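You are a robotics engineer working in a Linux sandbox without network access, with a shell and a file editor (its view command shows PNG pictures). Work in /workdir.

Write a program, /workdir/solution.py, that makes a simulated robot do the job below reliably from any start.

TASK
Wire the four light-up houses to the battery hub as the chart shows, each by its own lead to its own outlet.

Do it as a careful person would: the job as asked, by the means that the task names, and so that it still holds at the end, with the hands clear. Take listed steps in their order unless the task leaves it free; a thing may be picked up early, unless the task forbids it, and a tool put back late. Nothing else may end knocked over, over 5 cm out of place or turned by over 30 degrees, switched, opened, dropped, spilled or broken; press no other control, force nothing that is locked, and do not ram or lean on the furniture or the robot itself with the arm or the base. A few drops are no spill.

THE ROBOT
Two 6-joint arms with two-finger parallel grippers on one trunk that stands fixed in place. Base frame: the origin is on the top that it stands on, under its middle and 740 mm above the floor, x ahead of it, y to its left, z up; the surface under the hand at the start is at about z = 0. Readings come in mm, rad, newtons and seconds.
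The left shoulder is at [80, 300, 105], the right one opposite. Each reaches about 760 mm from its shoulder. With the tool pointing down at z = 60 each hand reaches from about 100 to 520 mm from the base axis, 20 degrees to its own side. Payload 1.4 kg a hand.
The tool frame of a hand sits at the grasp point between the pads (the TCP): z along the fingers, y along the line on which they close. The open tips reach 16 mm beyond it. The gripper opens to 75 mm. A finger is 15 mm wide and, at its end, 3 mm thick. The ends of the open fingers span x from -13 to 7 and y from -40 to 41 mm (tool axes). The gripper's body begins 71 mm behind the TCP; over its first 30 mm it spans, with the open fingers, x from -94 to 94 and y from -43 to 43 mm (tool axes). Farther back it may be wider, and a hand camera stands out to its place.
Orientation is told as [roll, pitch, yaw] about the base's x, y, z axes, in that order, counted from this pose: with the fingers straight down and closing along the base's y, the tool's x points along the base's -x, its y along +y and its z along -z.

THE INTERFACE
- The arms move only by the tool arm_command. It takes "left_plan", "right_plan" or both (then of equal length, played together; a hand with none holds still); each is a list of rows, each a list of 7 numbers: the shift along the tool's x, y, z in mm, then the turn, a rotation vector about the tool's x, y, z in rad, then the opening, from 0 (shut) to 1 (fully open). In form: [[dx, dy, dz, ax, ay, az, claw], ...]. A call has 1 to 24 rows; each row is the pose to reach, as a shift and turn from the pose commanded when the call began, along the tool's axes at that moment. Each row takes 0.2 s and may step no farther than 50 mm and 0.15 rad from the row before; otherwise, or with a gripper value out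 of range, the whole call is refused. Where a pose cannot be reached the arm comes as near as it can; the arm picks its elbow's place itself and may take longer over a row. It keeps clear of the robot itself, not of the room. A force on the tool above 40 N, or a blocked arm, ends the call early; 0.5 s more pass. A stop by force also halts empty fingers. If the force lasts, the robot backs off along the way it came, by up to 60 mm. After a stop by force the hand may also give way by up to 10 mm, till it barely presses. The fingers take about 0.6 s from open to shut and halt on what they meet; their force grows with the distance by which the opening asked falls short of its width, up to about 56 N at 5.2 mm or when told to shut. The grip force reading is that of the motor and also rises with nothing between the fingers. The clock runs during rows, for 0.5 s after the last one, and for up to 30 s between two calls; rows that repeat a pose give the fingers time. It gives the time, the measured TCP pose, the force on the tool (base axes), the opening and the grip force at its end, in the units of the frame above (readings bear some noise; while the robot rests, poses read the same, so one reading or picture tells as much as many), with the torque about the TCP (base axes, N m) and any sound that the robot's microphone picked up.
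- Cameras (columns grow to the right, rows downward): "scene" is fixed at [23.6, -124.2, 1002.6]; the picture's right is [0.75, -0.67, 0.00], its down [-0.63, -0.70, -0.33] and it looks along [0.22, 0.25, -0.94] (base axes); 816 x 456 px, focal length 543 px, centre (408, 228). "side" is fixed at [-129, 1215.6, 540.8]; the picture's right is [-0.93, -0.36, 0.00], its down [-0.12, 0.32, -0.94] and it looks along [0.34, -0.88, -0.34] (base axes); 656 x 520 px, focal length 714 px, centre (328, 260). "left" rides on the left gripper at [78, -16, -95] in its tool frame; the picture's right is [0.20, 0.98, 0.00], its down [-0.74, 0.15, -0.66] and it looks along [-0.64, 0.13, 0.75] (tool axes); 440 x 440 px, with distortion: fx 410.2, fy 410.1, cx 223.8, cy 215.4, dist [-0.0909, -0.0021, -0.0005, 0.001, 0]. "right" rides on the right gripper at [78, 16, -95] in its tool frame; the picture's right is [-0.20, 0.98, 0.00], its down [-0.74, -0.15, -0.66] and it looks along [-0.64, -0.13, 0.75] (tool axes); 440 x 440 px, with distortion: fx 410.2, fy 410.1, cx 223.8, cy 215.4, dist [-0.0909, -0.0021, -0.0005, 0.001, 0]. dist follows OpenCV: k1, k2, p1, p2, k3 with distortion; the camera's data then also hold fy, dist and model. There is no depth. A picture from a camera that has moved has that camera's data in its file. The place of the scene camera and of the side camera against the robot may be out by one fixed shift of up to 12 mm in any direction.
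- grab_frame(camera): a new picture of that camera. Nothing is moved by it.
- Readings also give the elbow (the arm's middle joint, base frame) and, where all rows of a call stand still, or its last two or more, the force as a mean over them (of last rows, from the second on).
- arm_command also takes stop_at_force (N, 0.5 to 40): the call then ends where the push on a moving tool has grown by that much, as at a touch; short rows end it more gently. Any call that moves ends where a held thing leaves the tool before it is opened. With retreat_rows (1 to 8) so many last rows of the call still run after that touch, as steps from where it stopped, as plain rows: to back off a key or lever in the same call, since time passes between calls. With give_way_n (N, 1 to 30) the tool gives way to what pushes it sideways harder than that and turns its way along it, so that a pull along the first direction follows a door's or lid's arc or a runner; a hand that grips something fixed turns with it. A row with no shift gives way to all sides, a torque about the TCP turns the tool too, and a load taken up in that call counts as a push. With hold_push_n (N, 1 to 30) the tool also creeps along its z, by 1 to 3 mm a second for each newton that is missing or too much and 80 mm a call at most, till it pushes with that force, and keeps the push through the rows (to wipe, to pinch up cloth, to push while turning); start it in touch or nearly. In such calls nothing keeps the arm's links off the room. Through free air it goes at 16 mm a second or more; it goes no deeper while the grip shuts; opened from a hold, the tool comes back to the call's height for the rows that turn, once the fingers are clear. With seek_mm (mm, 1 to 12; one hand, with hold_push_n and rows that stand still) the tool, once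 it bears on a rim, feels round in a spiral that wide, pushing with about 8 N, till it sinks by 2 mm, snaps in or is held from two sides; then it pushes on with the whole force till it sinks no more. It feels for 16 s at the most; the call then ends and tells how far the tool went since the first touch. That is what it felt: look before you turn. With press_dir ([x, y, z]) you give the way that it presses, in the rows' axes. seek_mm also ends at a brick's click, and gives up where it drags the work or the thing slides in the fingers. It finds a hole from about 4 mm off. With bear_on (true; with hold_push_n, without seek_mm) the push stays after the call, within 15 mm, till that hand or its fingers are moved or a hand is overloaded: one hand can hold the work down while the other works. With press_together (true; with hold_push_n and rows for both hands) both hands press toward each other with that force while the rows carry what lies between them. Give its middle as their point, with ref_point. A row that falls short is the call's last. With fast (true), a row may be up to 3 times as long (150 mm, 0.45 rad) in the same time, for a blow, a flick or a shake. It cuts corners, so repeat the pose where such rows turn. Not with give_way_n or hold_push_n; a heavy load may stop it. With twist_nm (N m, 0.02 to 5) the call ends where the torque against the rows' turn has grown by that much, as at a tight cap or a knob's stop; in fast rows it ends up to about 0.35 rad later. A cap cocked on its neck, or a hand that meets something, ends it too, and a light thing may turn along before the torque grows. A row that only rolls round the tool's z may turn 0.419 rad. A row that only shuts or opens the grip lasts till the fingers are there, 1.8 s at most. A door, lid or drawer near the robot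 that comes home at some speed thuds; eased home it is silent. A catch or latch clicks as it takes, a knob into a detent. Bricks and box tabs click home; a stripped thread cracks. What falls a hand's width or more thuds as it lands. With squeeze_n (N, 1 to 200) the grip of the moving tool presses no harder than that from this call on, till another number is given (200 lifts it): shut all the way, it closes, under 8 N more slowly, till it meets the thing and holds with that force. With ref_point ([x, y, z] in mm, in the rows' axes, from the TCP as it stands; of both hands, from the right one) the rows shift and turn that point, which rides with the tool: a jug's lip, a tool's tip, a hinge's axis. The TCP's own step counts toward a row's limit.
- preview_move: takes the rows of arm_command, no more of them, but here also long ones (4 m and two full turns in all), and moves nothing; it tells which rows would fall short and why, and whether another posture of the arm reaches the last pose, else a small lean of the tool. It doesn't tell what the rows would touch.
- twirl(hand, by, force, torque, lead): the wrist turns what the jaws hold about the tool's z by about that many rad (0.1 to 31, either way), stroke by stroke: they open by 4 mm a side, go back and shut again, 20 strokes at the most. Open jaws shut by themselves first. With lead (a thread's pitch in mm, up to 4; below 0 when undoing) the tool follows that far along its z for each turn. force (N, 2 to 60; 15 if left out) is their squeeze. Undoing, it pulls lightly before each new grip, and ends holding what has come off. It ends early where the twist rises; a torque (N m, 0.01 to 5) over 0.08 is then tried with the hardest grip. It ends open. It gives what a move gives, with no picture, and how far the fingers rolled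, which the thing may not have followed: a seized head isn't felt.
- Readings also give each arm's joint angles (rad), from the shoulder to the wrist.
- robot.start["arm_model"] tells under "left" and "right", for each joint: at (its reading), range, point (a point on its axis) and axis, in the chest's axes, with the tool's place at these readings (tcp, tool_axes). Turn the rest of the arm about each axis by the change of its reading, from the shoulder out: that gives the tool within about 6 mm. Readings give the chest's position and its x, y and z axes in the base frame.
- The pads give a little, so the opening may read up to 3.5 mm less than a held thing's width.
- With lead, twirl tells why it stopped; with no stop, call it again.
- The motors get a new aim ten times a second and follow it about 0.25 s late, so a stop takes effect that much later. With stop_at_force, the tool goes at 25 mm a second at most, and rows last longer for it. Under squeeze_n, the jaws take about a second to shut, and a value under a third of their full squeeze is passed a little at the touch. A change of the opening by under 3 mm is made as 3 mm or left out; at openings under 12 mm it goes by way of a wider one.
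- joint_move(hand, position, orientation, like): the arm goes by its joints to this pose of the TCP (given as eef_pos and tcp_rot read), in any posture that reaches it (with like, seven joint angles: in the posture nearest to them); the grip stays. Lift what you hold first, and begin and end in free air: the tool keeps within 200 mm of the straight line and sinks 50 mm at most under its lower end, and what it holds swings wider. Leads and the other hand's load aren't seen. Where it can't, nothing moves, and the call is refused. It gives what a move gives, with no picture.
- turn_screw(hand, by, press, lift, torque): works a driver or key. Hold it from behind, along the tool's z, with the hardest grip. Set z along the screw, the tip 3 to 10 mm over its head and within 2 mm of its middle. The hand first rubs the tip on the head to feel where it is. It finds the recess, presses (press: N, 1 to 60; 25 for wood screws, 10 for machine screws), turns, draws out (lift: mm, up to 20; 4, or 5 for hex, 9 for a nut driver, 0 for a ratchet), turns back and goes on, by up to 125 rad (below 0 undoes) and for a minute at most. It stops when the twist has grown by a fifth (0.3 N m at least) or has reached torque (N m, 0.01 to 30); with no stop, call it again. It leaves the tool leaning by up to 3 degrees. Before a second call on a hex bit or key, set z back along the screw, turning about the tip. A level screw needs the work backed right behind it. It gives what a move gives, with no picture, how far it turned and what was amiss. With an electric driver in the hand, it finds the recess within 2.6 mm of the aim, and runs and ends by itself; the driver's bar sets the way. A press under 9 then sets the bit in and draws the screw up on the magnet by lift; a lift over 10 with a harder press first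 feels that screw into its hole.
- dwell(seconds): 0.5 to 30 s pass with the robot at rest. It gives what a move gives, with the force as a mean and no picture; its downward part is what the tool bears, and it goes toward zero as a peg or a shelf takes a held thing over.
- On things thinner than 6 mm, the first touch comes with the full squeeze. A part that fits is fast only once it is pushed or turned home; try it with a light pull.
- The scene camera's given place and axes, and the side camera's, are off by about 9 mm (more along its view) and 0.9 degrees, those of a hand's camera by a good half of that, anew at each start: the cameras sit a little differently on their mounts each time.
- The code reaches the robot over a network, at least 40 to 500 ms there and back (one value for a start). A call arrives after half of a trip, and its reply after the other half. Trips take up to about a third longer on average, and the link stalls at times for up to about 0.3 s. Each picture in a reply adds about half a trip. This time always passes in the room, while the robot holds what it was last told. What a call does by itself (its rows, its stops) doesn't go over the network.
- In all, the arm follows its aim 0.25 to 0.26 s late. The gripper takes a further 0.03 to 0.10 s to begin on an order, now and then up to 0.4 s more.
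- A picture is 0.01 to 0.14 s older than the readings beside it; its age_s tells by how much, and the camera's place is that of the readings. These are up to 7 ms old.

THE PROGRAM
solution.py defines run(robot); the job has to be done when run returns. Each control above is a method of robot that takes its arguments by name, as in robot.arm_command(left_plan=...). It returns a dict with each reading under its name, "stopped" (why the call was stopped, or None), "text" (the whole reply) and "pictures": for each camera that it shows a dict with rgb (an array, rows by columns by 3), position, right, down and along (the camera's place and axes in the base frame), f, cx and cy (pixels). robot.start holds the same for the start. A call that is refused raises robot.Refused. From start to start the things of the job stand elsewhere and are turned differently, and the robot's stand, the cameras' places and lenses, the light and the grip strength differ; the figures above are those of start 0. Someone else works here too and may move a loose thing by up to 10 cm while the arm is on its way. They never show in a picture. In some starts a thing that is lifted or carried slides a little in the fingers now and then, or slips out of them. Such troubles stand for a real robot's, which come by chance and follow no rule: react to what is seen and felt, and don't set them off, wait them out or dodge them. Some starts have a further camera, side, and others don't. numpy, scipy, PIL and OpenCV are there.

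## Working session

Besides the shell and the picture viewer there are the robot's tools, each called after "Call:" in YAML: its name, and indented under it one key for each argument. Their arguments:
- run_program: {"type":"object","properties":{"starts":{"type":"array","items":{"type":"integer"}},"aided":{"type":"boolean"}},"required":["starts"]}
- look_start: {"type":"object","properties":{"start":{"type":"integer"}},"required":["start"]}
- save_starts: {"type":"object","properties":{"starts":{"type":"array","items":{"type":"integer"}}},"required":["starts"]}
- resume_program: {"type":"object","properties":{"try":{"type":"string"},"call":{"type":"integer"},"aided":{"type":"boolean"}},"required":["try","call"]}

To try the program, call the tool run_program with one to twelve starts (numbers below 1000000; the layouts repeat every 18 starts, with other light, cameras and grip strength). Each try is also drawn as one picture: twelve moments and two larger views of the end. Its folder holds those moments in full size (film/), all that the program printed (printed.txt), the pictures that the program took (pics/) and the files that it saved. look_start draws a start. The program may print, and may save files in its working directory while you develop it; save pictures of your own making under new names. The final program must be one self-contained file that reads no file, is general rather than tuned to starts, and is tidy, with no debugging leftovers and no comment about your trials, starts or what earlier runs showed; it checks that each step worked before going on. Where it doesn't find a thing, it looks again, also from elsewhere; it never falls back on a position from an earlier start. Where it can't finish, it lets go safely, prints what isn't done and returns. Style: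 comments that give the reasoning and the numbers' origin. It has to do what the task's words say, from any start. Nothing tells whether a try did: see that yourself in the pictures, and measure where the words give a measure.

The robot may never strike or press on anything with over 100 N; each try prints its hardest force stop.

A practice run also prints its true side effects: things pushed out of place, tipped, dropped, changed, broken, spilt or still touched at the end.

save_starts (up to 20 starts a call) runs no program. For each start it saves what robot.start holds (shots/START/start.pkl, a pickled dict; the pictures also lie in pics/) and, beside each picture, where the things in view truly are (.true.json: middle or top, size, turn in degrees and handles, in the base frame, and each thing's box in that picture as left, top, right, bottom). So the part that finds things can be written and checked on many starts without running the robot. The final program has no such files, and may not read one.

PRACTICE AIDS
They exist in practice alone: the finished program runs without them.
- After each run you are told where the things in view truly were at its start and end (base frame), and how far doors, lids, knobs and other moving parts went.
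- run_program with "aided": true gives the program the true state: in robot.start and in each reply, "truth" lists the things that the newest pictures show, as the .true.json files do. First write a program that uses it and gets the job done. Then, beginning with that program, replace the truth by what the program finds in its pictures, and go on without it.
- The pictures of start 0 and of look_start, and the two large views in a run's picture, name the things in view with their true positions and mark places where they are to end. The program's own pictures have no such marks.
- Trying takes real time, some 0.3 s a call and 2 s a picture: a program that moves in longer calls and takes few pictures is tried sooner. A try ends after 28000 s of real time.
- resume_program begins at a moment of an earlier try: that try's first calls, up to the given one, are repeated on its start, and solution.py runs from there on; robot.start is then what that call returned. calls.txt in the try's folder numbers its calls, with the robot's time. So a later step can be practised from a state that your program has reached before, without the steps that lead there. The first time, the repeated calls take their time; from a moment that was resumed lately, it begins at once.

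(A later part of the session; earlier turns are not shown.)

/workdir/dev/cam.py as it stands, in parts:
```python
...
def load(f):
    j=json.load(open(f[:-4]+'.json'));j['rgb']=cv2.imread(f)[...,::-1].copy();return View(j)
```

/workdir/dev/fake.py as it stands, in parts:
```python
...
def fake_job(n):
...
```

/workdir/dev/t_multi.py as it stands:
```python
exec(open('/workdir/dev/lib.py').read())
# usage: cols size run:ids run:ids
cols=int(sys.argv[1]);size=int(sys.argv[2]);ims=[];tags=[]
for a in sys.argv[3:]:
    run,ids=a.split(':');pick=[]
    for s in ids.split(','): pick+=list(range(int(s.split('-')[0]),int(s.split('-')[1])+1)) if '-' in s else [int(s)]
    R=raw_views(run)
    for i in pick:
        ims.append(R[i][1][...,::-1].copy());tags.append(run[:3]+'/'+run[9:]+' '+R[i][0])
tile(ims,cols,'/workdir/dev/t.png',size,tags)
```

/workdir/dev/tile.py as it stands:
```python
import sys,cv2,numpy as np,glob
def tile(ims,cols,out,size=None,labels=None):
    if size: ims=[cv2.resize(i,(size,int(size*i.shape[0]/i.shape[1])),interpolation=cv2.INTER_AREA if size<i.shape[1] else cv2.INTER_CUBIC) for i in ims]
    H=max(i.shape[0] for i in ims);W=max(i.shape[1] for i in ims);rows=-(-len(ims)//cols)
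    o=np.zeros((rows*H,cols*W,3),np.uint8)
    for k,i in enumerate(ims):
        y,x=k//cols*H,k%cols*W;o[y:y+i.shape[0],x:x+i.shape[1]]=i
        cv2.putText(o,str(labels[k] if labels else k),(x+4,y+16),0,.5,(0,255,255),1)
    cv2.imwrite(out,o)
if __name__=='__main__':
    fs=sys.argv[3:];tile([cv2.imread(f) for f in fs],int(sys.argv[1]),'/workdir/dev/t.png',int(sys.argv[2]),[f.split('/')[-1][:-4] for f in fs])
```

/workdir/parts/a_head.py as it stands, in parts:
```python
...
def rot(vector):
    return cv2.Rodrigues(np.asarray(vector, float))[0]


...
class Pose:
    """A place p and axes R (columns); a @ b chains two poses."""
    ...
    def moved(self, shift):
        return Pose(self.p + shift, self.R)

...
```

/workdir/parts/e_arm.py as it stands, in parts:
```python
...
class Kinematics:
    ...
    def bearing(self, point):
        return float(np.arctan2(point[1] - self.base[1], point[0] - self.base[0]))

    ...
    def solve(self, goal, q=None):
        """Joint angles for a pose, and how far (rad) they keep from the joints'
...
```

Call:
run_program:
  starts: [52,53,54,55,56,57,58,59,60,61,62,63]

```text
start 52: the program ran to its end; ended at 1062 s after 761 calls; force stops 0; side effects: none; picture: runs/031_start52/film.png
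truly, at the start (base frame, mm): yellow lead middle [290.0, -161.0, 3.0]; yellow plug middle [185.0, -57.0, 8.0], turned -122.0 degrees; yellow plug middle [230.0, -43.0, 8.0], turned -122.0 degrees; white lead middle [302.0, 275.0, 2.0]; white plug middle [316.0, 126.0, 8.0], turned -54.0 degrees; white plug middle [345.0, 163.0, 8.0], turned -63.0 degrees; red lead middle [287.0, -201.0, 4.0]; red plug middle [321.0, -59.0, 8.0], turned -104.0 degrees; red plug middle [358.0, -89.0, 8.0], turned -121.0 degrees; blue lead middle [229.0, 335.0, 2.0]; blue plug middle [213.0, 189.0, 8.0], turned -91.0 degrees; blue plug middle [256.0, 206.0, 8.0], turned -94.0 degrees; tall turned pedestal middle [405.0, -355.0, 36.0], turned 0.0 degrees; lamp post middle [490.0, -348.0, 41.0], turned 0.0 degrees; short turned pedestal middle [330.0, -365.0, 26.0], turned 0.0 degrees; gold deer middle [410.0, -442.0, 28.0], turned -95.0 degrees
truly, at the end (base frame, mm): yellow lead middle [331.0, 197.0, 21.0]; yellow plug middle [411.0, 399.0, 32.0], turned -62.0 degrees; yellow plug middle [411.0, 60.0, 32.0], turned -21.0 degrees; white lead middle [319.0, 122.0, 28.0]; white plug middle [411.0, -20.0, 32.0], turned -147.0 degrees; white plug middle [411.0, 300.0, 32.0], turned -90.0 degrees; red lead middle [322.0, 62.0, 22.0]; red plug middle [411.0, 200.0, 32.0], turned 14.0 degrees; red plug middle [411.0, -60.0, 32.0], turned 90.0 degrees; blue lead middle [329.0, -42.0, 35.0]; blue plug middle [411.0, 20.0, 32.0], turned -90.0 degrees; blue plug middle [411.0, -210.0, 32.0], turned -65.0 degrees; checked village house middle [250.0, -532.0, 53.0], turned -91.0 degrees; gingham village house middle [322.0, -532.0, 53.0], turned -94.0 degrees; snow roof middle [252.0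, -395.0, 24.0], turned -87.0 degrees; short turned pedestal middle [330.0, -442.0, 26.0], turned 0.0 degrees
blue lead: outlet 2 to the house at y = -210
red lead: outlet 4 to the house at y = 201
white lead: outlet 3 to the house at y = 301
yellow lead: outlet 1 to the house at y = 403
setback: the white plug is no longer where it was
setback: the blue plug is no longer where it was
setback: the blue plug is no longer where it was
setback: the blue lead lies over its own plug
setback: the blue plug is no longer where it was
all eight plugs are home

start 53: the program ran to its end; ended at 1303 s after 785 calls; force stops 0; side effects: none; picture: runs/031_start53/film.png
truly, at the start (base frame, mm): yellow lead middle [274.0, -184.0, 2.0]; yellow plug middle [203.0, -54.0, 8.0], turned 37.0 degrees; yellow plug middle [250.0, -54.0, 8.0], turned 52.0 degrees; white lead middle [340.0, 306.0, 2.0]; white plug middle [314.0, 161.0, 8.0], turned -106.0 degrees; white plug middle [358.0, 175.0, 8.0], turned -89.0 degrees; red lead middle [248.0, -226.0, 4.0]; red plug middle [308.0, -94.0, 8.0], turned -126.0 degrees; red plug middle [342.0, -129.0, 8.0], turned -139.0 degrees; blue lead middle [266.0, 190.0, 2.0]; blue plug middle [241.0, 49.0, 8.0], turned -110.0 degrees; blue plug middle [287.0, 56.0, 8.0], turned -114.0 degrees; tall turned pedestal middle [405.0, -355.0, 36.0], turned 0.0 degrees; lamp post middle [490.0, -348.0, 41.0], turned 0.0 degrees; short turned pedestal middle [330.0, -365.0, 26.0], turned 0.0 degrees; gold deer middle [410.0, -442.0, 28.0], turned -95.0 degrees
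truly, at the end (base frame, mm): yellow lead middle [362.0, 182.0, 19.0]; yellow plug middle [410.0, 399.0, 32.0], turned 19.0 degrees; yellow plug middle [411.0, 59.0, 32.0], turned -37.0 degrees; white lead middle [347.0, 116.0, 19.0]; white plug middle [411.0, -20.0, 32.0], turned 140.0 degrees; white plug middle [411.0, 300.0, 32.0], turned -143.0 degrees; red lead middle [328.0, 42.0, 13.0]; red plug middle [411.0, 200.0, 32.0], turned 90.0 degrees; red plug middle [411.0, -60.0, 32.0], turned -25.0 degrees; blue lead middle [354.0, -48.0, 21.0]; blue plug middle [411.0, -210.0, 32.0], turned 90.0 degrees; blue plug middle [411.0, 20.0, 33.0], turned 42.0 degrees; checked village house middle [250.0, -532.0, 53.0], turned -91.0 degrees; gingham village house middle [322.0, -532.0, 53.0], turned -94.0 degrees; snow roof middle [252.0, -395.0, 24.0], turned -87.0 degrees; short turned pedestal middle [330.0, -442.0, 26.0], turned 0.0 degrees
blue lead: outlet 2 to the house at y = -208
red lead: outlet 4 to the house at y = 202
white lead: outlet 3 to the house at y = 303
yellow lead: outlet 1 to the house at y = 404
setback: the red plug is no longer where it was
setback: the red lead lies over its own plug
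setback: the fingers missed the red cord
setback: the red lead lies over its own plug
setback: the blue plug is no longer where it was
setback: a cord holds the right hand back
setback: another cord hangs on the blue plug
setback: the blue lead lies over its own plug
setback: the blue plug is no longer where it was
setback: the blue lead lies over its own plug
setback: the blue plug is no longer where it was
setback: the fingers do not get down by the blue lead
setback: the blue plug is not held well: the fingers are 19.0 mm apart
setback: a cord holds the right hand back
all eight plugs are home

start 54: the program ran to its end; ended at 1037 s after 710 calls; force stops 0; side effects: none; picture: runs/031_start54/film.png
truly, at the start (base frame, mm): yellow lead middle [343.0, -20.0, 4.0]; yellow plug middle [265.0, 111.0, 8.0], turned 140.0 degrees; yellow plug middle [318.0, 104.0, 8.0], turned -110.0 degrees; white lead middle [290.0, 341.0, 2.0]; white plug middle [333.0, 200.0, 8.0], turned -78.0 degrees; white plug middle [366.0, 233.0, 8.0], turned -62.0 degrees; red lead middle [363.0, -56.0, 3.0]; red plug middle [356.0, 86.0, 8.0], turned -89.0 degrees; red plug middle [398.0, 75.0, 8.0], turned 49.0 degrees; blue lead middle [162.0, 408.0, 2.0]; blue plug middle [210.0, 269.0, 8.0], turned -66.0 degrees; blue plug middle [242.0, 303.0, 8.0], turned -69.0 degrees; tall turned pedestal middle [405.0, -255.0, 36.0], turned 0.0 degrees; gold deer middle [410.0, -342.0, 28.0], turned -95.0 degrees; short turned pedestal middle [330.0, -265.0, 26.0], turned 0.0 degrees; short turned pedestal middle [330.0, -342.0, 26.0], turned 0.0 degrees
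truly, at the end (base frame, mm): yellow lead middle [362.0, 321.0, 18.0]; yellow plug middle [411.0, 500.0, 32.0], turned -90.0 degrees; yellow plug middle [411.0, 160.0, 32.0], turned -90.0 degrees; white lead middle [311.0, 229.0, 12.0]; white plug middle [411.0, 80.0, 32.0], turned -134.0 degrees; white plug middle [411.0, 400.0, 32.0], turned -124.0 degrees; red lead middle [342.0, 204.0, 25.0]; red plug middle [411.0, 300.0, 32.0], turned 90.0 degrees; red plug middle [411.0, 40.0, 32.0], turned 82.0 degrees; blue lead middle [287.0, 9.0, 9.0]; blue plug middle [411.0, -110.0, 32.0], turned -147.0 degrees; blue plug middle [411.0, 120.0, 32.0], turned -119.0 degrees; checked village house middle [250.0, -432.0, 53.0], turned -91.0 degrees; gingham village house middle [322.0, -432.0, 53.0], turned -94.0 degrees; short turned pedestal middle [330.0, -342.0, 26.0], turned 0.0 degrees; green brush tree middle [250.0, -650.0, 43.0], turned -90.0 degrees
blue lead: outlet 2 to the house at y = -107
red lead: outlet 4 to the house at y = 304
white lead: outlet 3 to the house at y = 405
yellow lead: outlet 1 to the house at y = 506
setback: the blue plug needs another grip
setback: the yellow plug is no longer where it was
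setback: the yellow plug needs another grip
setback: the yellow plug is not held well: the fingers are 20.3 mm apart
setback: the fingers do not get down by the yellow lead
setback: the yellow plug needs another grip
all eight plugs are home

start 55: the program ran to its end; ended at 1042 s after 558 calls; force stops 0; side effects: none; picture: runs/031_start55/film.png
truly, at the start (base frame, mm): yellow lead middle [330.0, -153.0, 3.0]; yellow plug middle [220.0, -53.0, 8.0], turned -140.0 degrees; yellow plug middle [265.0, -42.0, 8.0], turned -96.0 degrees; white lead middle [382.0, 233.0, 2.0]; white plug middle [316.0, 113.0, 8.0], turned -127.0 degrees; white plug middle [360.0, 99.0, 8.0], turned -140.0 degrees; red lead middle [363.0, -141.0, 4.0]; red plug middle [357.0, 6.0, 8.0], turned -167.0 degrees; red plug middle [396.0, -14.0, 8.0], turned -171.0 degrees; blue lead middle [212.0, 220.0, 2.0]; blue plug middle [153.0, 85.0, 8.0], turned -108.0 degrees; blue plug middle [200.0, 89.0, 8.0], turned -111.0 degrees; tall turned pedestal middle [405.0, -355.0, 36.0], turned 0.0 degrees; lamp post middle [490.0, -348.0, 41.0], turned 0.0 degrees; short turned pedestal middle [330.0, -365.0, 26.0], turned 0.0 degrees; gold deer middle [410.0, -442.0, 28.0], turned -95.0 degrees
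truly, at the end (base frame, mm): yellow lead middle [319.0, 209.0, 14.0]; yellow plug middle [411.0, 400.0, 32.0], turned 42.0 degrees; yellow plug middle [411.0, 60.0, 32.0], turned -14.0 degrees; white lead middle [354.0, 171.0, 10.0]; white plug middle [411.0, 300.0, 32.0], turned 123.0 degrees; white plug middle [411.0, -20.0, 32.0], turned 91.0 degrees; red lead middle [329.0, 80.0, 11.0]; red plug middle [411.0, -60.0, 32.0], turned 104.0 degrees; red plug middle [411.0, 199.0, 32.0], turned 69.0 degrees; blue lead middle [350.0, -24.0, 13.0]; blue plug middle [411.0, -209.0, 32.0], turned 105.0 degrees; blue plug middle [411.0, 20.0, 32.0], turned -90.0 degrees; checked village house middle [250.0, -532.0, 53.0], turned -91.0 degrees; gingham village house middle [322.0, -532.0, 53.0], turned -94.0 degrees; snow roof middle [252.0, -395.0, 24.0], turned -87.0 degrees; short turned pedestal middle [330.0, -442.0, 26.0], turned 0.0 degrees
blue lead: outlet 2 to the house at y = -201
red lead: outlet 4 to the house at y = 208
white lead: outlet 3 to the house at y = 309
yellow lead: outlet 1 to the house at y = 410
setback: another cord hangs on the red plug
setback: the red plug is no longer where it was
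all eight plugs are home

start 56: the program ran to its end; ended at 1108 s after 619 calls; force stops 1, the hardest at 40 N; side effects: none; picture: runs/031_start56/film.png
truly, at the start (base frame, mm): yellow lead middle [158.0, -63.0, 2.0]; yellow plug middle [178.0, 84.0, 8.0], turned -109.0 degrees; yellow plug middle [215.0, 56.0, 8.0], turned -88.0 degrees; white lead middle [370.0, 280.0, 3.0]; white plug middle [306.0, 155.0, 8.0], turned -119.0 degrees; white plug middle [352.0, 148.0, 8.0], turned -108.0 degrees; red lead middle [298.0, -97.0, 2.0]; red plug middle [326.0, 48.0, 8.0], turned -104.0 degrees; red plug middle [363.0, 18.0, 8.0], turned -120.0 degrees; blue lead middle [372.0, 378.0, 2.0]; blue plug middle [340.0, 234.0, 8.0], turned -99.0 degrees; blue plug middle [385.0, 247.0, 8.0], turned -102.0 degrees; tall turned pedestal middle [405.0, -305.0, 36.0], turned 0.0 degrees; short turned pedestal middle [330.0, -315.0, 26.0], turned 0.0 degrees; lamp post middle [490.0, -298.0, 41.0], turned 0.0 degrees; gold deer middle [410.0, -392.0, 28.0], turned -95.0 degrees
truly, at the end (base frame, mm): yellow lead middle [258.0, 34.0, 11.0]; yellow plug middle [411.0, 110.0, 32.0], turned -128.0 degrees; yellow plug middle [214.0, 102.0, 9.0], turned -44.0 degrees; white lead middle [303.0, 181.0, 17.0]; white plug middle [280.0, 81.0, 9.0], turned -154.0 degrees; white plug middle [411.0, 350.0, 32.0], turned -145.0 degrees; red lead middle [144.0, -158.0, 4.0]; red plug middle [202.0, -151.0, 8.0], turned -111.0 degrees; red plug middle [215.0, -21.0, 8.0], turned -115.0 degrees; blue lead middle [338.0, 7.0, 14.0]; blue plug middle [411.0, 70.0, 32.0], turned -123.0 degrees; blue plug middle [411.0, -160.0, 32.0], turned 122.0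 degrees; checked village house middle [250.0, -482.0, 53.0], turned -91.0 degrees; gingham village house middle [322.0, -482.0, 53.0], turned -94.0 degrees; snow roof middle [252.0, -345.0, 24.0], turned -87.0 degrees; short turned pedestal middle [330.0, -315.0, 26.0], turned 0.0 degrees
blue lead: outlet 2 to the house at y = -164
red lead: outlet 4 to the house at y = 247
white lead: outlet 3 to the house at y = 348
yellow lead: outlet 1 to the house at y = 449
setback: the blue plug is no longer where it was
setback: the blue plug is no longer where it was
setback: the blue lead lies over its own plug
setback: the white plug is no longer where it was
setback: the white plug is no longer where it was
setback: the white lead lies over its own plug
setback: the white cord is not where it seemed to be
setback: the white plug needs another grip
setback: the white plug is no longer where it was
setback: the white plug needs another grip
setback: the yellow lead lies over its own plug
setback: the yellow plug is no longer where it was
setback: the left arm was held up: stopped in row 1 (left hand): the force on the tool passed its limit at 40 N (the readings are from after the stop); the commanded pose is now the measured one
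setback: a pose is out of reach
setback: a pose is out of reach
setback: a pose is out of reach
setback: a pose is out of reach
setback: a pose is out of reach
setback: a pose is out of reach
setback: a pose is out of reach
setback: a pose is out of reach
setback: a pose is out of reach
setback: a pose is out of reach
setback: a pose is out of reach
setback: a pose is out of reach
setback: a pose is out of reach
setback: a pose is out of reach
setback: a pose is out of reach
setback: a pose is out of reach
setback: a pose is out of reach
setback: a pose is out of reach
setback: a pose is out of reach
setback: a pose is out of reach
setback: a pose is out of reach
setback: a pose is out of reach
setback: a pose is out of reach
setback: a pose is out of reach
setback: a pose is out of reach
setback: a pose is out of reach
not done: red lead to outlet 4, red lead to its house, white lead to outlet 3, yellow lead to its house

start 57: the program ran to its end; ended at 1232 s after 757 calls; force stops 0; side effects: none; picture: runs/031_start57/film.png
truly, at the start (base frame, mm): yellow lead middle [180.0, -104.0, 2.0]; yellow plug middle [237.0, 32.0, 8.0], turned -125.0 degrees; yellow plug middle [267.0, -5.0, 8.0], turned -103.0 degrees; white lead middle [312.0, 206.0, 3.0]; white plug middle [315.0, 62.0, 8.0], turned -82.0 degrees; white plug middle [356.0, 84.0, 8.0], turned -73.0 degrees; red lead middle [361.0, -146.0, 2.0]; red plug middle [322.0, -3.0, 8.0], turned -77.0 degrees; red plug middle [367.0, -14.0, 8.0], turned -93.0 degrees; blue lead middle [283.0, 344.0, 2.0]; blue plug middle [244.0, 201.0, 8.0], turned -100.0 degrees; blue plug middle [290.0, 212.0, 8.0], turned -116.0 degrees; tall turned pedestal middle [405.0, -355.0, 36.0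], turned 0.0 degrees; lamp post middle [490.0, -348.0, 41.0], turned 0.0 degrees; short turned pedestal middle [330.0, -365.0, 26.0], turned 0.0 degrees; gold deer middle [410.0, -442.0, 28.0], turned -95.0 degrees
truly, at the end (base frame, mm): yellow lead middle [349.0, 202.0, 18.0]; yellow plug middle [411.0, 60.0, 32.0], turned 89.0 degrees; yellow plug middle [411.0, 400.0, 32.0], turned -89.0 degrees; white lead middle [315.0, 160.0, 12.0]; white plug middle [411.0, -20.0, 32.0], turned -92.0 degrees; white plug middle [411.0, 300.0, 32.0], turned -126.0 degrees; red lead middle [319.0, 61.0, 14.0]; red plug middle [411.0, -60.0, 32.0], turned -61.0 degrees; red plug middle [411.0, 200.0, 32.0], turned 77.0 degrees; blue lead middle [331.0, -32.0, 12.0]; blue plug middle [411.0, -210.0, 32.0], turned 132.0 degrees; blue plug middle [411.0, 20.0, 32.0], turned -135.0 degrees; checked village house middle [250.0, -532.0, 53.0], turned -91.0 degrees; gingham village house middle [322.0, -532.0, 53.0], turned -94.0 degrees; snow roof middle [252.0, -395.0, 24.0], turned -87.0 degrees; short turned pedestal middle [330.0, -442.0, 26.0], turned 0.0 degrees
blue lead: outlet 2 to the house at y = -207
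red lead: outlet 4 to the house at y = 204
white lead: outlet 3 to the house at y = 306
yellow lead: outlet 1 to the house at y = 406
setback: the blue plug needs another grip
setback: the fingers do not get down by the yellow lead
setback: the red lead lies over its own plug
setback: the red plug is no longer where it was
setback: the yellow plug is not held well: the fingers are 19.0 mm apart
all eight plugs are home

start 58: the program ran to its end; ended at 1645 s after 1122 calls; force stops 0; side effects: none; picture: runs/031_start58/film.png
truly, at the start (base frame, mm): yellow lead middle [315.0, -165.0, 3.0]; yellow plug middle [220.0, -53.0, 8.0], turned -49.0 degrees; yellow plug middle [265.0, -43.0, 8.0], turned -62.0 degrees; white lead middle [287.0, 194.0, 2.0]; white plug middle [233.0, 57.0, 8.0], turned -117.0 degrees; white plug middle [279.0, 63.0, 8.0], turned -100.0 degrees; red lead middle [358.0, -71.0, 2.0]; red plug middle [348.0, 76.0, 8.0], turned -109.0 degrees; red plug middle [390.0, 57.0, 8.0], turned -75.0 degrees; blue lead middle [257.0, 361.0, 2.0]; blue plug middle [209.0, 222.0, 8.0], turned -104.0 degrees; blue plug middle [255.0, 229.0, 8.0], turned -107.0 degrees; tall turned pedestal middle [405.0, -355.0, 36.0], turned 0.0 degrees; lamp post middle [490.0, -348.0, 41.0], turned 0.0 degrees; short turned pedestal middle [330.0, -365.0, 26.0], turned 0.0 degrees; gold deer middle [410.0, -442.0, 28.0], turned -95.0 degrees
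truly, at the end (base frame, mm): yellow lead middle [320.0, 217.0, 13.0]; yellow plug middle [411.0, 400.0, 32.0], turned 34.0 degrees; yellow plug middle [411.0, 60.0, 32.0], turned -18.0 degrees; white lead middle [374.0, 148.0, 19.0]; white plug middle [411.0, -19.0, 32.0], turned -148.0 degrees; white plug middle [411.0, 300.0, 32.0], turned -145.0 degrees; red lead middle [385.0, 13.0, 8.0]; red plug middle [411.0, -60.0, 32.0], turned -64.0 degrees; red plug middle [411.0, 200.0, 32.0], turned 71.0 degrees; blue lead middle [382.0, -141.0, 38.0]; blue plug middle [411.0, 19.0, 32.0], turned -107.0 degrees; blue plug middle [410.0, -210.0, 33.0], turned 89.0 degrees; checked village house middle [250.0, -532.0, 53.0], turned -91.0 degrees; gingham village house middle [322.0, -532.0, 53.0], turned -94.0 degrees; snow roof middle [252.0, -395.0, 24.0], turned -87.0 degrees; short turned pedestal middle [330.0, -442.0, 26.0], turned 0.0 degrees
blue lead: outlet 2 to the house at y = -209
red lead: outlet 4 to the house at y = 201
white lead: outlet 3 to the house at y = 301
yellow lead: outlet 1 to the house at y = 401
setback: the white plug is no longer where it was
setback: the red plug is no longer where it was
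setback: another cord hangs on the red plug
setback: another cord hangs on the red plug
setback: the fingers missed the red cord
setback: a cord holds the left hand back
setback: the fingers do not get down by the red lead
setback: the fingers missed the red cord
setback: another cord hangs on the red plug
setback: the red plug is no longer where it was
setback: a cord holds the left hand back
setback: the blue plug is no longer where it was
setback: the blue lead lies over its own plug
setback: the blue lead lies over its own plug
setback: the blue lead lies over its own plug
setback: the fingers do not get down by the blue lead
setback: the blue lead lies over its own plug
setback: the fingers do not get down by the blue lead
setback: the blue lead lies over its own plug
setback: the blue lead lies over its own plug
setback: a cord holds the left hand back
setback: the blue plug did not find its house
all eight plugs are home

start 59: the program ran to its end; ended at 491 s after 328 calls; force stops 0; side effects: none; picture: runs/031_start59/film.png
truly, at the start (base frame, mm): yellow lead middle [283.0, -59.0, 2.0]; yellow plug middle [321.0, 83.0, 8.0], turned -117.0 degrees; yellow plug middle [355.0, 51.0, 8.0], turned -95.0 degrees; white lead middle [350.0, 310.0, 2.0]; white plug middle [308.0, 169.0, 8.0], turned -112.0 degrees; white plug middle [354.0, 178.0, 8.0], turned -95.0 degrees; red lead middle [348.0, -256.0, 2.0]; red plug middle [335.0, -119.0, 8.0], turned -96.0 degrees; red plug middle [381.0, -130.0, 8.0], turned -89.0 degrees; blue lead middle [236.0, 222.0, 2.0]; blue plug middle [151.0, 101.0, 8.0], turned -120.0 degrees; blue plug middle [198.0, 96.0, 8.0], turned -123.0 degrees; tall turned pedestal middle [405.0, -355.0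, 36.0], turned 0.0 degrees; lamp post middle [490.0, -348.0, 41.0], turned 0.0 degrees; short turned pedestal middle [330.0, -365.0, 26.0], turned 0.0 degrees; gold deer middle [410.0, -442.0, 28.0], turned -95.0 degrees
truly, at the end (base frame, mm): yellow lead middle [283.0, -37.0, 8.0]; yellow plug middle [411.0, 60.0, 32.0], turned 41.0 degrees; yellow plug middle [227.0, 6.0, 10.0], turned -58.0 degrees; white lead middle [303.0, 141.0, 11.0]; white plug middle [411.0, -20.0, 32.0], turned 168.0 degrees; white plug middle [411.0, 300.0, 31.0], turned 141.0 degrees; red lead middle [348.0, -256.0, 2.0]; red plug middle [335.0, -119.0, 8.0], turned -96.0 degrees; red plug middle [381.0, -130.0, 8.0], turned -89.0 degrees; blue lead middle [236.0, 222.0, 2.0]; blue plug middle [151.0, 101.0, 8.0], turned -119.0 degrees; blue plug middle [198.0, 96.0, 8.0], turned 83.0 degrees; checked village house middle [250.0, -532.0, 53.0], turned -91.0 degrees; gingham village house middle [322.0, -532.0, 53.0], turned -94.0 degrees; short turned pedestal middle [330.0, -442.0, 26.0], turned 0.0 degrees; short turned pedestal middle [330.0, -365.0, 26.0], turned 0.0 degrees
blue lead: outlet 2 to the house at y = -206
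red lead: outlet 4 to the house at y = 205
white lead: outlet 3 to the house at y = 306
yellow lead: outlet 1 to the house at y = 406
setback: the yellow plug needs another grip
setback: the yellow plug is no longer where it was
setback: the yellow plug is not held well: the fingers are 18.7 mm apart
setback: a pose is out of reach
setback: a pose is out of reach
setback: a pose is out of reach
setback: a pose is out of reach
setback: a pose is out of reach
setback: a pose is out of reach
setback: a pose is out of reach
setback: a pose is out of reach
setback: a pose is out of reach
setback: a pose is out of reach
setback: a pose is out of reach
setback: a pose is out of reach
setback: a pose is out of reach
setback: a pose is out of reach
setback: a pose is out of reach
setback: a pose is out of reach
setback: a pose is out of reach
setback: a pose is out of reach
setback: a pose is out of reach
setback: a pose is out of reach
setback: a pose is out of reach
setback: a pose is out of reach
setback: a pose is out of reach
setback: a pose is out of reach
setback: a pose is out of reach
setback: a pose is out of reach
not done: blue lead to outlet 2, blue lead to its house, red lead to outlet 4, red lead to its house, yellow lead to its house

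start 60: the program ran to its end; ended at 1166 s after 808 calls; force stops 0; side effects: none; picture: runs/031_start60/film.png
truly, at the start (base frame, mm): yellow lead middle [313.0, -120.0, 3.0]; yellow plug middle [333.0, 23.0, 8.0], turned -68.0 degrees; yellow plug middle [374.0, 0.0, 8.0], turned 24.0 degrees; white lead middle [388.0, 266.0, 2.0]; white plug middle [338.0, 137.0, 8.0], turned -118.0 degrees; white plug middle [384.0, 131.0, 8.0], turned -125.0 degrees; red lead middle [366.0, -199.0, 2.0]; red plug middle [322.0, -58.0, 8.0], turned 89.0 degrees; red plug middle [368.0, -67.0, 8.0], turned -89.0 degrees; blue lead middle [217.0, 313.0, 2.0]; blue plug middle [250.0, 169.0, 8.0], turned -72.0 degrees; blue plug middle [286.0, 200.0, 8.0], turned -74.0 degrees; tall turned pedestal middle [405.0, -355.0, 36.0], turned 0.0 degrees; lamp post middle [490.0, -348.0, 41.0], turned 0.0 degrees; short turned pedestal middle [330.0, -365.0, 26.0], turned 0.0 degrees; gold deer middle [410.0, -442.0, 28.0], turned -95.0 degrees
truly, at the end (base frame, mm): yellow lead middle [327.0, 232.0, 18.0]; yellow plug middle [411.0, 60.0, 32.0], turned 37.0 degrees; yellow plug middle [411.0, 400.0, 32.0], turned -17.0 degrees; white lead middle [344.0, 170.0, 13.0]; white plug middle [411.0, 300.0, 32.0], turned -144.0 degrees; white plug middle [411.0, -20.0, 32.0], turned -113.0 degrees; red lead middle [290.0, 65.0, 10.0]; red plug middle [411.0, 200.0, 32.0], turned 5.0 degrees; red plug middle [411.0, -60.0, 32.0], turned -75.0 degrees; blue lead middle [304.0, -96.0, 12.0]; blue plug middle [411.0, 20.0, 32.0], turned -111.0 degrees; blue plug middle [411.0, -210.0, 32.0], turned 119.0 degrees; checked village house middle [250.0,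 -532.0, 53.0], turned -91.0 degrees; gingham village house middle [322.0, -532.0, 53.0], turned -94.0 degrees; snow roof middle [252.0, -395.0, 24.0], turned -87.0 degrees; short turned pedestal middle [330.0, -442.0, 26.0], turned 0.0 degrees
blue lead: outlet 2 to the house at y = -211
red lead: outlet 4 to the house at y = 198
white lead: outlet 3 to the house at y = 298
yellow lead: outlet 1 to the house at y = 399
setback: the white plug is no longer where it was
setback: the white plug is no longer where it was
setback: the white plug is no longer where it was
setback: the white plug is no longer where it was
setback: the yellow plug is no longer where it was
setback: the red plug is no longer where it was
setback: the blue lead lies over its own plug
setback: the blue plug is no longer where it was
all eight plugs are home

start 61: the program ran to its end; ended at 791 s after 572 calls; force stops 0; side effects: none; picture: runs/031_start61/film.png
truly, at the start (base frame, mm): yellow lead middle [233.0, -113.0, 2.0]; yellow plug middle [209.0, 33.0, 8.0], turned -93.0 degrees; yellow plug middle [253.0, 17.0, 8.0], turned -71.0 degrees; white lead middle [353.0, 255.0, 2.0]; white plug middle [353.0, 108.0, 8.0], turned -95.0 degrees; white plug middle [394.0, 130.0, 8.0], turned -79.0 degrees; red lead middle [371.0, -164.0, 2.0]; red plug middle [351.0, -18.0, 8.0], turned -85.0 degrees; red plug middle [395.0, -34.0, 8.0], turned -101.0 degrees; blue lead middle [262.0, 298.0, 2.0]; blue plug middle [247.0, 151.0, 8.0], turned -91.0 degrees; blue plug middle [290.0, 169.0, 8.0], turned -94.0 degrees; tall turned pedestal middle [405.0, -355.0, 36.0], turned 0.0 degrees; lamp post middle [490.0, -348.0, 41.0], turned 0.0 degrees; short turned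 pedestal middle [330.0, -365.0, 26.0], turned 0.0 degrees; gold deer middle [410.0, -442.0, 28.0], turned -95.0 degrees
truly, at the end (base frame, mm): yellow lead middle [361.0, 236.0, 14.0]; yellow plug middle [411.0, 60.0, 32.0], turned -80.0 degrees; yellow plug middle [411.0, 400.0, 32.0], turned 60.0 degrees; white lead middle [341.0, 138.0, 12.0]; white plug middle [411.0, 300.0, 32.0], turned -128.0 degrees; white plug middle [411.0, -20.0, 32.0], turned 112.0 degrees; red lead middle [299.0, 70.0, 24.0]; red plug middle [411.0, -60.0, 32.0], turned -90.0 degrees; red plug middle [411.0, 200.0, 32.0], turned -89.0 degrees; blue lead middle [328.0, -110.0, 12.0]; blue plug middle [411.0, 20.0, 32.0], turned -90.0 degrees; blue plug middle [411.0, -210.0, 32.0], turned 152.0 degrees; checked village house middle [250.0, -532.0, 53.0], turned -91.0 degrees; gingham village house middle [322.0, -532.0, 53.0], turned -94.0 degrees; snow roof middle [252.0, -395.0, 24.0], turned -87.0 degrees; short turned pedestal middle [330.0, -442.0, 26.0], turned 0.0 degrees
blue lead: outlet 2 to the house at y = -207
red lead: outlet 4 to the house at y = 204
white lead: outlet 3 to the house at y = 305
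yellow lead: outlet 1 to the house at y = 405
setback: the yellow plug is no longer where it was
setback: the red plug is no longer where it was
all eight plugs are home

start 62: the program ran to its end; ended at 843 s after 523 calls; force stops 0; side effects: none; picture: runs/031_start62/film.png
truly, at the start (base frame, mm): yellow lead middle [161.0, -213.0, 2.0]; yellow plug middle [200.0, -71.0, 8.0], turned -117.0 degrees; yellow plug middle [234.0, -103.0, 8.0], turned -96.0 degrees; white lead middle [268.0, 216.0, 4.0]; white plug middle [265.0, 67.0, 8.0], turned 43.0 degrees; white plug middle [308.0, 93.0, 8.0], turned -78.0 degrees; red lead middle [336.0, -217.0, 2.0]; red plug middle [327.0, -70.0, 8.0], turned -89.0 degrees; red plug middle [369.0, -89.0, 8.0], turned -105.0 degrees; blue lead middle [289.0, 257.0, 3.0]; blue plug middle [189.0, 146.0, 8.0], turned 41.0 degrees; blue plug middle [237.0, 139.0, 8.0], turned -96.0 degrees; tall turned pedestal middle [405.0, -355.0, 36.0], turned 0.0 degrees; lamp post middle [490.0, -348.0, 41.0], turned 0.0 degrees; short turned pedestal middle [330.0, -365.0, 26.0], turned 0.0 degrees; gold deer middle [410.0, -442.0, 28.0], turned -95.0 degrees
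truly, at the end (base frame, mm): yellow lead middle [313.0, 224.0, 10.0]; yellow plug middle [411.0, 400.0, 32.0], turned 56.0 degrees; yellow plug middle [411.0, 60.0, 32.0], turned -72.0 degrees; white lead middle [319.0, 109.0, 12.0]; white plug middle [411.0, -20.0, 32.0], turned -119.0 degrees; white plug middle [411.0, 299.0, 32.0], turned 175.0 degrees; red lead middle [300.0, 46.0, 14.0]; red plug middle [411.0, 200.0, 32.0], turned 65.0 degrees; red plug middle [411.0, -60.0, 32.0], turned -68.0 degrees; blue lead middle [327.0, -29.0, 13.0]; blue plug middle [411.0, -210.0, 32.0], turned 118.0 degrees; blue plug middle [411.0, 20.0, 32.0], turned -70.0 degrees; checked village house middle [250.0, -532.0, 53.0], turned -91.0 degrees; gingham village house middle [322.0, -532.0, 53.0], turned -94.0 degrees; snow roof middle [252.0, -395.0, 24.0], turned -87.0 degrees; short turned pedestal middle [330.0, -442.0, 26.0], turned 0.0 degrees
blue lead: outlet 2 to the house at y = -208
red lead: outlet 4 to the house at y = 201
white lead: outlet 3 to the house at y = 301
yellow lead: outlet 1 to the house at y = 401
setback: the red lead lies over its own plug
setback: the yellow plug is no longer where it was
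setback: another cord hangs on the yellow plug
setback: the blue plug is no longer where it was
setback: the blue plug needs another grip
all eight plugs are home

start 63: the program ran to its end; ended at 766 s after 576 calls; force stops 0; side effects: none; picture: runs/031_start63/film.png
truly, at the start (base frame, mm): yellow lead middle [255.0, -240.0, 2.0]; yellow plug middle [245.0, -93.0, 8.0], turned -98.0 degrees; yellow plug middle [288.0, -112.0, 8.0], turned -76.0 degrees; white lead middle [367.0, 199.0, 2.0]; white plug middle [349.0, 53.0, 8.0], turned -102.0 degrees; white plug middle [392.0, 70.0, 8.0], turned -86.0 degrees; red lead middle [332.0, -154.0, 2.0]; red plug middle [260.0, -28.0, 8.0], turned -74.0 degrees; red plug middle [306.0, -24.0, 8.0], turned -73.0 degrees; blue lead middle [262.0, 245.0, 2.0]; blue plug middle [174.0, 127.0, 8.0], turned -121.0 degrees; blue plug middle [220.0, 120.0, 8.0], turned -124.0 degrees; tall turned pedestal middle [405.0, -355.0, 36.0], turned 0.0 degrees; lamp post middle [490.0, -348.0, 41.0], turned 0.0 degrees; short turned pedestal middle [330.0, -365.0, 26.0], turned 0.0 degrees; gold deer middle [410.0, -442.0, 28.0], turned -95.0 degrees
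truly, at the end (base frame, mm): yellow lead middle [326.0, 229.0, 22.0]; yellow plug middle [411.0, 60.0, 32.0], turned -29.0 degrees; yellow plug middle [411.0, 400.0, 32.0], turned 79.0 degrees; white lead middle [363.0, 173.0, 11.0]; white plug middle [411.0, 300.0, 31.0], turned -150.0 degrees; white plug middle [411.0, -20.0, 32.0], turned 25.0 degrees; red lead middle [313.0, 56.0, 19.0]; red plug middle [411.0, -60.0, 32.0], turned -65.0 degrees; red plug middle [411.0, 200.0, 32.0], turned 1.0 degrees; blue lead middle [336.0, -110.0, 12.0]; blue plug middle [411.0, 20.0, 32.0], turned -99.0 degrees; blue plug middle [411.0, -210.0, 32.0], turned 132.0 degrees; checked village house middle [250.0, -532.0, 53.0], turned -91.0 degrees; gingham village house middle [322.0, -532.0, 53.0], turned -94.0 degrees; snow roof middle [252.0, -395.0, 24.0], turned -87.0 degrees; short turned pedestal middle [330.0, -442.0, 26.0], turned 0.0 degrees
blue lead: outlet 2 to the house at y = -215
red lead: outlet 4 to the house at y = 195
white lead: outlet 3 to the house at y = 295
yellow lead: outlet 1 to the house at y = 398
setback: the red plug is no longer where it was
setback: the yellow plug is no longer where it was
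setback: the yellow lead lies over its own plug
setback: the yellow plug is no longer where it was
setback: the blue plug is no longer where it was
all eight plugs are home
```

```bash
cd /workdir && cp -r parts old/parts_031; for s in 56 59; do echo == $s; grep -n "out of reach" runs/031_start$s/log.txt | head -1; n=$(grep -n "out of reach" runs/031_start$s/log.txt | head -1 | cut -d: -f1); sed -n "$((n-22)),$((n+2))p" runs/031_start$s/log.txt | cut -c1-200; tail -n 6 runs/031_start$s/calls.txt | cut -c1-250; done
```

```text
== 56
528: 1028 v203 SETBACK a pose is out of reach
  973 v195     hold [1.1 0.1 0.7] [-0.3 -11.    0.3] w 13.9 known 0.72 best 0.97 95
  977 v196     hold [2.5  0.1 -0. ] [0.8 -12.1   1.3] w 13.9 known 0.98 best 1.0 94
  977 v196   lay at [220.   80.    7.5] -17
  988 v196   travel right 1 legs to [190.  90.  63] miss [1.   0.2 -0.1]
  988 v197    note red [[228,-24, 6], 63, 0.62, 82)]
  991 v197   laid high by [-1.1 -2.   0.5]
  996 v198    note red [[223,-20, 9], 66, 0.92, 82)]
  996 v198    note yellow [[223,101,11], 46, 0.97, 109)]
  996 v198 CHOOSE yellow [223. 101.  11] 46 left tilt 0.5 turned False lean 0.3 open 26 its house 4.3
 1005 v198   travel right 2 legs to [250. -470.  200] miss [0.6 -0.5 -1.1]
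 1012 v198   travel left 2 legs to [208.  84.  70] miss [-0.8  1.1 -1.2]
 1012 v199    note yellow [[222,97,13], 46, 0.96, 66)]
 1012 v199    note white [[291,80,10], 116, 0.91, 105)]
 1015 v200      fit [222.4  98.2  13. ] 46 0.97 74
 1015 v200    down 19 0 miss [0.4 -1.6 -0.2] [7.4 -1.2  0.1]
 1018 v201      fit [222.2  98.6  12.5] 46 0.97 73
 1018 v201    down 19.0 0 miss [1.8  0.3 -1.1] [3.  -0.6 -0.2]
 1020 v202      fit [223.6 100.8  11.3] 45 0.86 72
 1020 v202    down 0 0 miss [2.1 -1.2  0.5] [0.8  0.1 -0.3]
 1022 v203      fit [223.6 100.3  11.8] 45 0.85 73
 1022 v203    down 0.0 0 miss [1.   1.6 -0.4] [0.6 -0.1  0. ]
 1024 v203 SETBACK the left arm was held up: stopped in row 1 (left hand): the force on the tool passed its limit at 40 N (the readings are from after the stop); the commanded pose is now the measured
 1028 v203 SETBACK a pose is out of reach
 1031 v203 SETBACK a pose is out of reach
 1034 v203 SETBACK a pose is out of reach
614 1099.8 s arm_command
615 1101.7 s arm_command
616 1102.9 s arm_command
617 1104.9 s arm_command
618 1106.2 s arm_command
619 1108.1 s arm_command
== 59
258:  425 v101 SETBACK a pose is out of reach
  377 v92      hold [-2.6  0.   0.5] [0.4  0.2 -0.2] w 14.0 known 0.95 best 0.95 97
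  377 v92    lay at [240.  -20.    7.5] -17
  390 v92    travel right 3 legs to [211. -11.  60] miss [-0.8  0.4 -0.7]
  392 v93    laid high by [-2.4 -2.3  2.2]
  397 v94     note red [[385,-125, 6], 92, 0.64, 34)]
  397 v94     note yellow [[228,10,12], 33, 0.98, 115)]
  397 v94  CHOOSE yellow [228.  10.  12] 33 left tilt 0.5 turned False lean 0.3 open 26 its house 4.0
  404 v94    travel right 2 legs to [250. -470.  200] miss [1.  -0.  -0.8]
  410 v94    travel left 2 legs to [208.  -1.  71] miss [-0.5 -0.3 -0.5]
  410 v95     note yellow [[226, 4,16], 32, 0.9, 67)]
  410 v95     note blue [[201,101, 8], -116, 0.99, 54)]
  412 v96       fit [228.8   6.3  14.5] 32 0.94 80
  412 v96     down 19 5 miss [0.2 -2.1  0.5] [11.7 -2.2  0.3]
  415 v97       fit [229.2   8.8  14.5] 32 0.96 80
  415 v97     down 19.0 5 miss [1.  -0.3 -0.5] [4.6 -1.1 -0.4]
  417 v98       fit [229.1   9.7  13.7] 31 0.82 79
  417 v98     down 0 5 miss [2.3 1.1 0.1] [1.8 -0.5 -0.1]
  418 v99       fit [228.1   9.1  13.8] 32 0.81 79
  418 v99     down 0 0 miss [-2.   0.9  0.5] [0.8 -0.1 -0.3]
  420 v100      fit [228.4   9.6  13.5] 32 0.81 80
  420 v100    down 0.0 0 miss [-1.6  0.8  0.4] [0.2 -0.1 -0.4]
  422 v101 SETBACK the yellow plug is not held well: the fingers are 18.7 mm apart
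  425 v101 SETBACK a pose is out of reach
  427 v101 SETBACK a pose is out of reach
  430 v101 SETBACK a pose is out of reach
323 484.2 s arm_command
324 485.8 s arm_command
325 486.8 s arm_command
326 488.4 s arm_command
327 489.5 s arm_command
328 491.1 s arm_command
```

```bash
cd /workdir && cat dev/fake.py; cat dev/lib.py | head -40; cat > dev/t56.py <<'E'
import sys;sys.path.insert(0,'dev')
from fake import *
import pickle
def raw(run):
    f=open(f'runs/{run}/views.pkl','rb');out=[]
    while True:
        try: out.append(pickle.load(f))
        except EOFError: return out
np.set_printoptions(precision=2,suppress=True,linewidth=200)
job=fake_job(5);a=job.hands.arms[0];print(a.kin.range.T)
for run,i in (('031_start56',203),('031_start59',100),('031_start59',101)):
    r=raw(run)[i];tool=Pose(r[4],r[5]);q,m=a.kin.solve(tool);print(run,tool.p,q,round(m,3))
    ahead=tool.R[:,2]*[1,1,0];inward=-rot(Z*a.kin.bearing(tool.p))[:,0]
    for far in (0,10,20,35,60,-20,-40):
        q2,m=a.kin.solve(tool.moved(Z*48-35*ahead+far*inward),q);print('  ',far,q2,round(m,3))
E
python3 dev/t56.py; grep -h errors runs/031_start5[69]/log.txt -A1
```

```text
exec(open('/workdir/dev/lib.py').read())
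exec(open('/workdir/dev/layouts.py').read().split('\n',1)[1].split("if __name__")[0])
class FakeRobot:
    def __init__(s,n): s.start=pickle.load(open(f'/workdir/shots/{n}/start.pkl','rb'))
HUBY={0:100,2:50,11:50,14:290}
def fake_job(n):
    job=Job(FakeRobot(n));room=job.room;hy=HUBY.get(n,0)
    room.hub=Fixture(hub_shape);room.hub.pose=Pose([425,hy,0])
    for c,dy,num in (('red',200,4),('white',300,3),('yellow',400,1),('blue',-210,2)):
        h=Fixture(house_shape);h.pose=Pose([425,hy+dy,0]);room.houses.append(h)
        room.sockets+=[Socket(f'outlet {num}',room.hub,outlet(num),c),Socket('its house',h,Z*SOCKET_Z,c)]
    room.span=(hy-325,hy+515)
    T=layout(n)
    for t in T:
        if t['name'].endswith('plug'):
            c=t['name'].split()[0];L=[l for l in T if l['name']==c+' lead']
            if not L: continue
            K=np.array(L[0]['corners']);p=np.array(t['centre']);k=K[np.linalg.norm(K-p,axis=1).argmin()];d=p-k
            if norm(d)>30: d=p-np.array(L[0]['centre'])
            if all(norm(q.pose.p-p)>5 for q in room.plugs): room.plugs.append(Plug(c,level([p[0],p[1],7.5],np.arctan2(d[1],d[0]))))
    for l in T:
        if l['name'].endswith('lead'):
            K=np.array(l['corners']);pts=strung(np.vstack([K,K[:1]]),3)
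            room.cords[l['name'].split()[0]][np.linalg.norm(room.cells[:,None,:2]-pts[:,:2],axis=2).min(axis=1)<4]=1
    return job
import glob,json,pickle,sys,os,time
for f in sorted(glob.glob('/workdir/parts/*.py')): exec(compile(open(f).read(),f,'exec'))
sys.path.insert(0,'/workdir/dev')
from tile import tile
np.set_printoptions(suppress=True,precision=2,linewidth=170)
def loadpic(f):
    j=json.load(open(f[:-4]+'.json'));j['rgb']=cv2.imread(f)[...,::-1].copy();return j
def tool_of(r,side): return Pose(r[side+'_eef_pos'],Rotation.from_euler('xyz',r[side+'_tcp_rot']).as_matrix()@TOOL_DOWN)
def draw(view,items,z=2,crop=None,mask=True):
    im=np.clip(view.rgb,0,255).astype(np.uint8)[...,::-1].copy()
    if mask: im[(view.free<.5)&(cv2.dilate(view.free,np.ones((3,3)))>.5)]=(255,128,0)
    pts=[]
    for shape,pose in items:
        f=find_edges(view,shape(view,pose),pose,2)
        if f is None: continue
        P,n,t,tr,g=f;uv=view.project(pose.at(P));pts+=list(zip(uv,(tr>.5)&(abs(((uv-t)*n).sum(1))<1)))
    lo=np.zeros(2,int)
    if crop and pts:
        U=np.array([p[0] for p in pts]);lo=np.maximum(U.min(0)-crop,0).astype(int);hi=(U.max(0)+crop).astype(int);im=im[lo[1]:hi[1],lo[0]:hi[0]]
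    im=cv2.resize(im,None,fx=z,fy=z,interpolation=cv2.INTER_CUBIC)
    for q,o in pts: cv2.circle(im,tuple(((q-lo+.5)*z).astype(int).tolist()),1,(0,255,0) if o else (255,0,255),-1)
    return im
def joint_cal(items,make,params,free,iters=4,reach=2.5):
    """items: [view,pose,extra]; refine poses and the shape's parameters together"""
    for it in range(iters):
        H=np.zeros((len(free),len(free)));b=np.zeros(len(free));sup=[]
        for item in items:
            v,pose,ex=item;sh=make(ex,**params);fit=fit_shape(v,sh,pose,spread_of([50,50,50,.1,.1,.1]),(reach,2));item[1]=pose=fit.pose;sup.append(fit.support)
            P,n,t,tr,g=find_edges(v,sh(v,pose),pose,reach);W=pose.at(P);uv=v.project(W);m=((uv-t)*n).sum(1)
            G=np.stack([((v.project(W+.1*e)-uv)*n).sum(1)/.1 for e in (X,Y,Z)],1);G=np.c_[G,np.cross(W-pose.p,G)]
            D=[]
            for k in free:
                g2=make(ex,**dict(params,**{k:params[k]+.1}))(v,pose);d=np.zeros(len(P))
                for gi,(P2,n2,_) in enumerate(g2):
                    s=g==gi
                    if not s.any() or not len(P2): continue
                    u2=v.project(pose.at(P2));j=(np.linalg.norm(uv[s][:,None]-u2,axis=2)+20*(1-n[s]@n2.T)).argmin(1)
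                    d[s]=np.clip(((u2[j]-uv[s])*(n[s]+n2[j])/2).sum(1)/.1,-8,8)
                D.append(d)
            D=np.array(D).T;w=tr/(1+(m/.6)**2);A=G.T@(G*w[:,None])+np.diag([1e-4]*3+[50]*3);B=G.T@(D*w[:,None]);Ai=np.linalg.inv(A)
[[-2.58 -1.54  0.03 -1.54  0.03 -2.06]
 [ 1.42  2.06  3.05  1.54  3.11  2.06]]
031_start56 [222.04  89.46  28.58] [1.02 0.36 1.83 1.34 1.99 1.83] 0.192
   0 [1.06 0.36 1.63 1.56 1.97 1.87] -0.021
   10 [1.07 0.33 1.69 1.55 1.97 1.87] -0.009
   20 [1.07 0.29 1.73 1.53 1.97 1.88] 0.001
   35 [1.08 0.24 1.8  1.52 1.96 1.89] 0.013
   60 [1.1  0.15 1.91 1.51 1.96 1.9 ] 0.027
   -20 [1.06 0.44 1.53 1.58 1.97 1.86] -0.049
   -40 [1.05 0.52 1.41 1.62 1.98 1.85] -0.084
031_start59 [226.47   1.28  29.66] [1.16 0.63 1.42 1.46 2.02 1.73] 0.079
   0 [1.2  0.66 1.19 1.68 2.01 1.77] -0.145
   10 [1.2  0.61 1.26 1.65 2.01 1.77] -0.118
   20 [1.2  0.57 1.33 1.63 2.   1.77] -0.095
   35 [1.21 0.51 1.42 1.6  2.   1.78] -0.064
   60 [1.22 0.41 1.56 1.56 2.   1.79] -0.023
   -20 [1.19 0.75 1.02 1.74 2.01 1.76] -0.209
   -40 [1.19 0.87 0.81 1.83 2.01 1.75] -0.297
031_start59 [225.92   1.84  30.03] [1.16 0.63 1.42 1.46 2.02 1.73] 0.074
   0 [1.2  0.66 1.18 1.69 2.01 1.76] -0.15
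   10 [1.2  0.61 1.26 1.66 2.01 1.77] -0.124
   20 [1.21 0.57 1.32 1.64 2.   1.77] -0.1
   35 [1.21 0.51 1.42 1.61 2.   1.78] -0.07
   60 [1.22 0.41 1.56 1.56 2.   1.79] -0.028
   -20 [1.19 0.76 1.02 1.75 2.01 1.76] -0.215
   -40 [1.19 0.88 0.81 1.84 2.01 1.75] -0.304
   66 v12  errors [[0.33  0.74 -0.94 -3.78  0.36 -1.19 -6.82 -3.44  3.83]
 [-0.83  0.2   0.01  0.64  1.02  0.31  6.82  3.44  0.87]]
--
   63 v12  errors [[-0.46  0.56 -0.92  2.15  0.4  -2.66  4.99 -0.47 -0.32]
 [0.38  0.15 -0.36 -1.41 -0.28  0.37 -4.99  0.47  0.97]]
```

```bash
cd /workdir && python3 dev/t_multi.py 4 330 031_start56:199,201,203 031_start59:95,98,100,101
```

```text
(no output)
```

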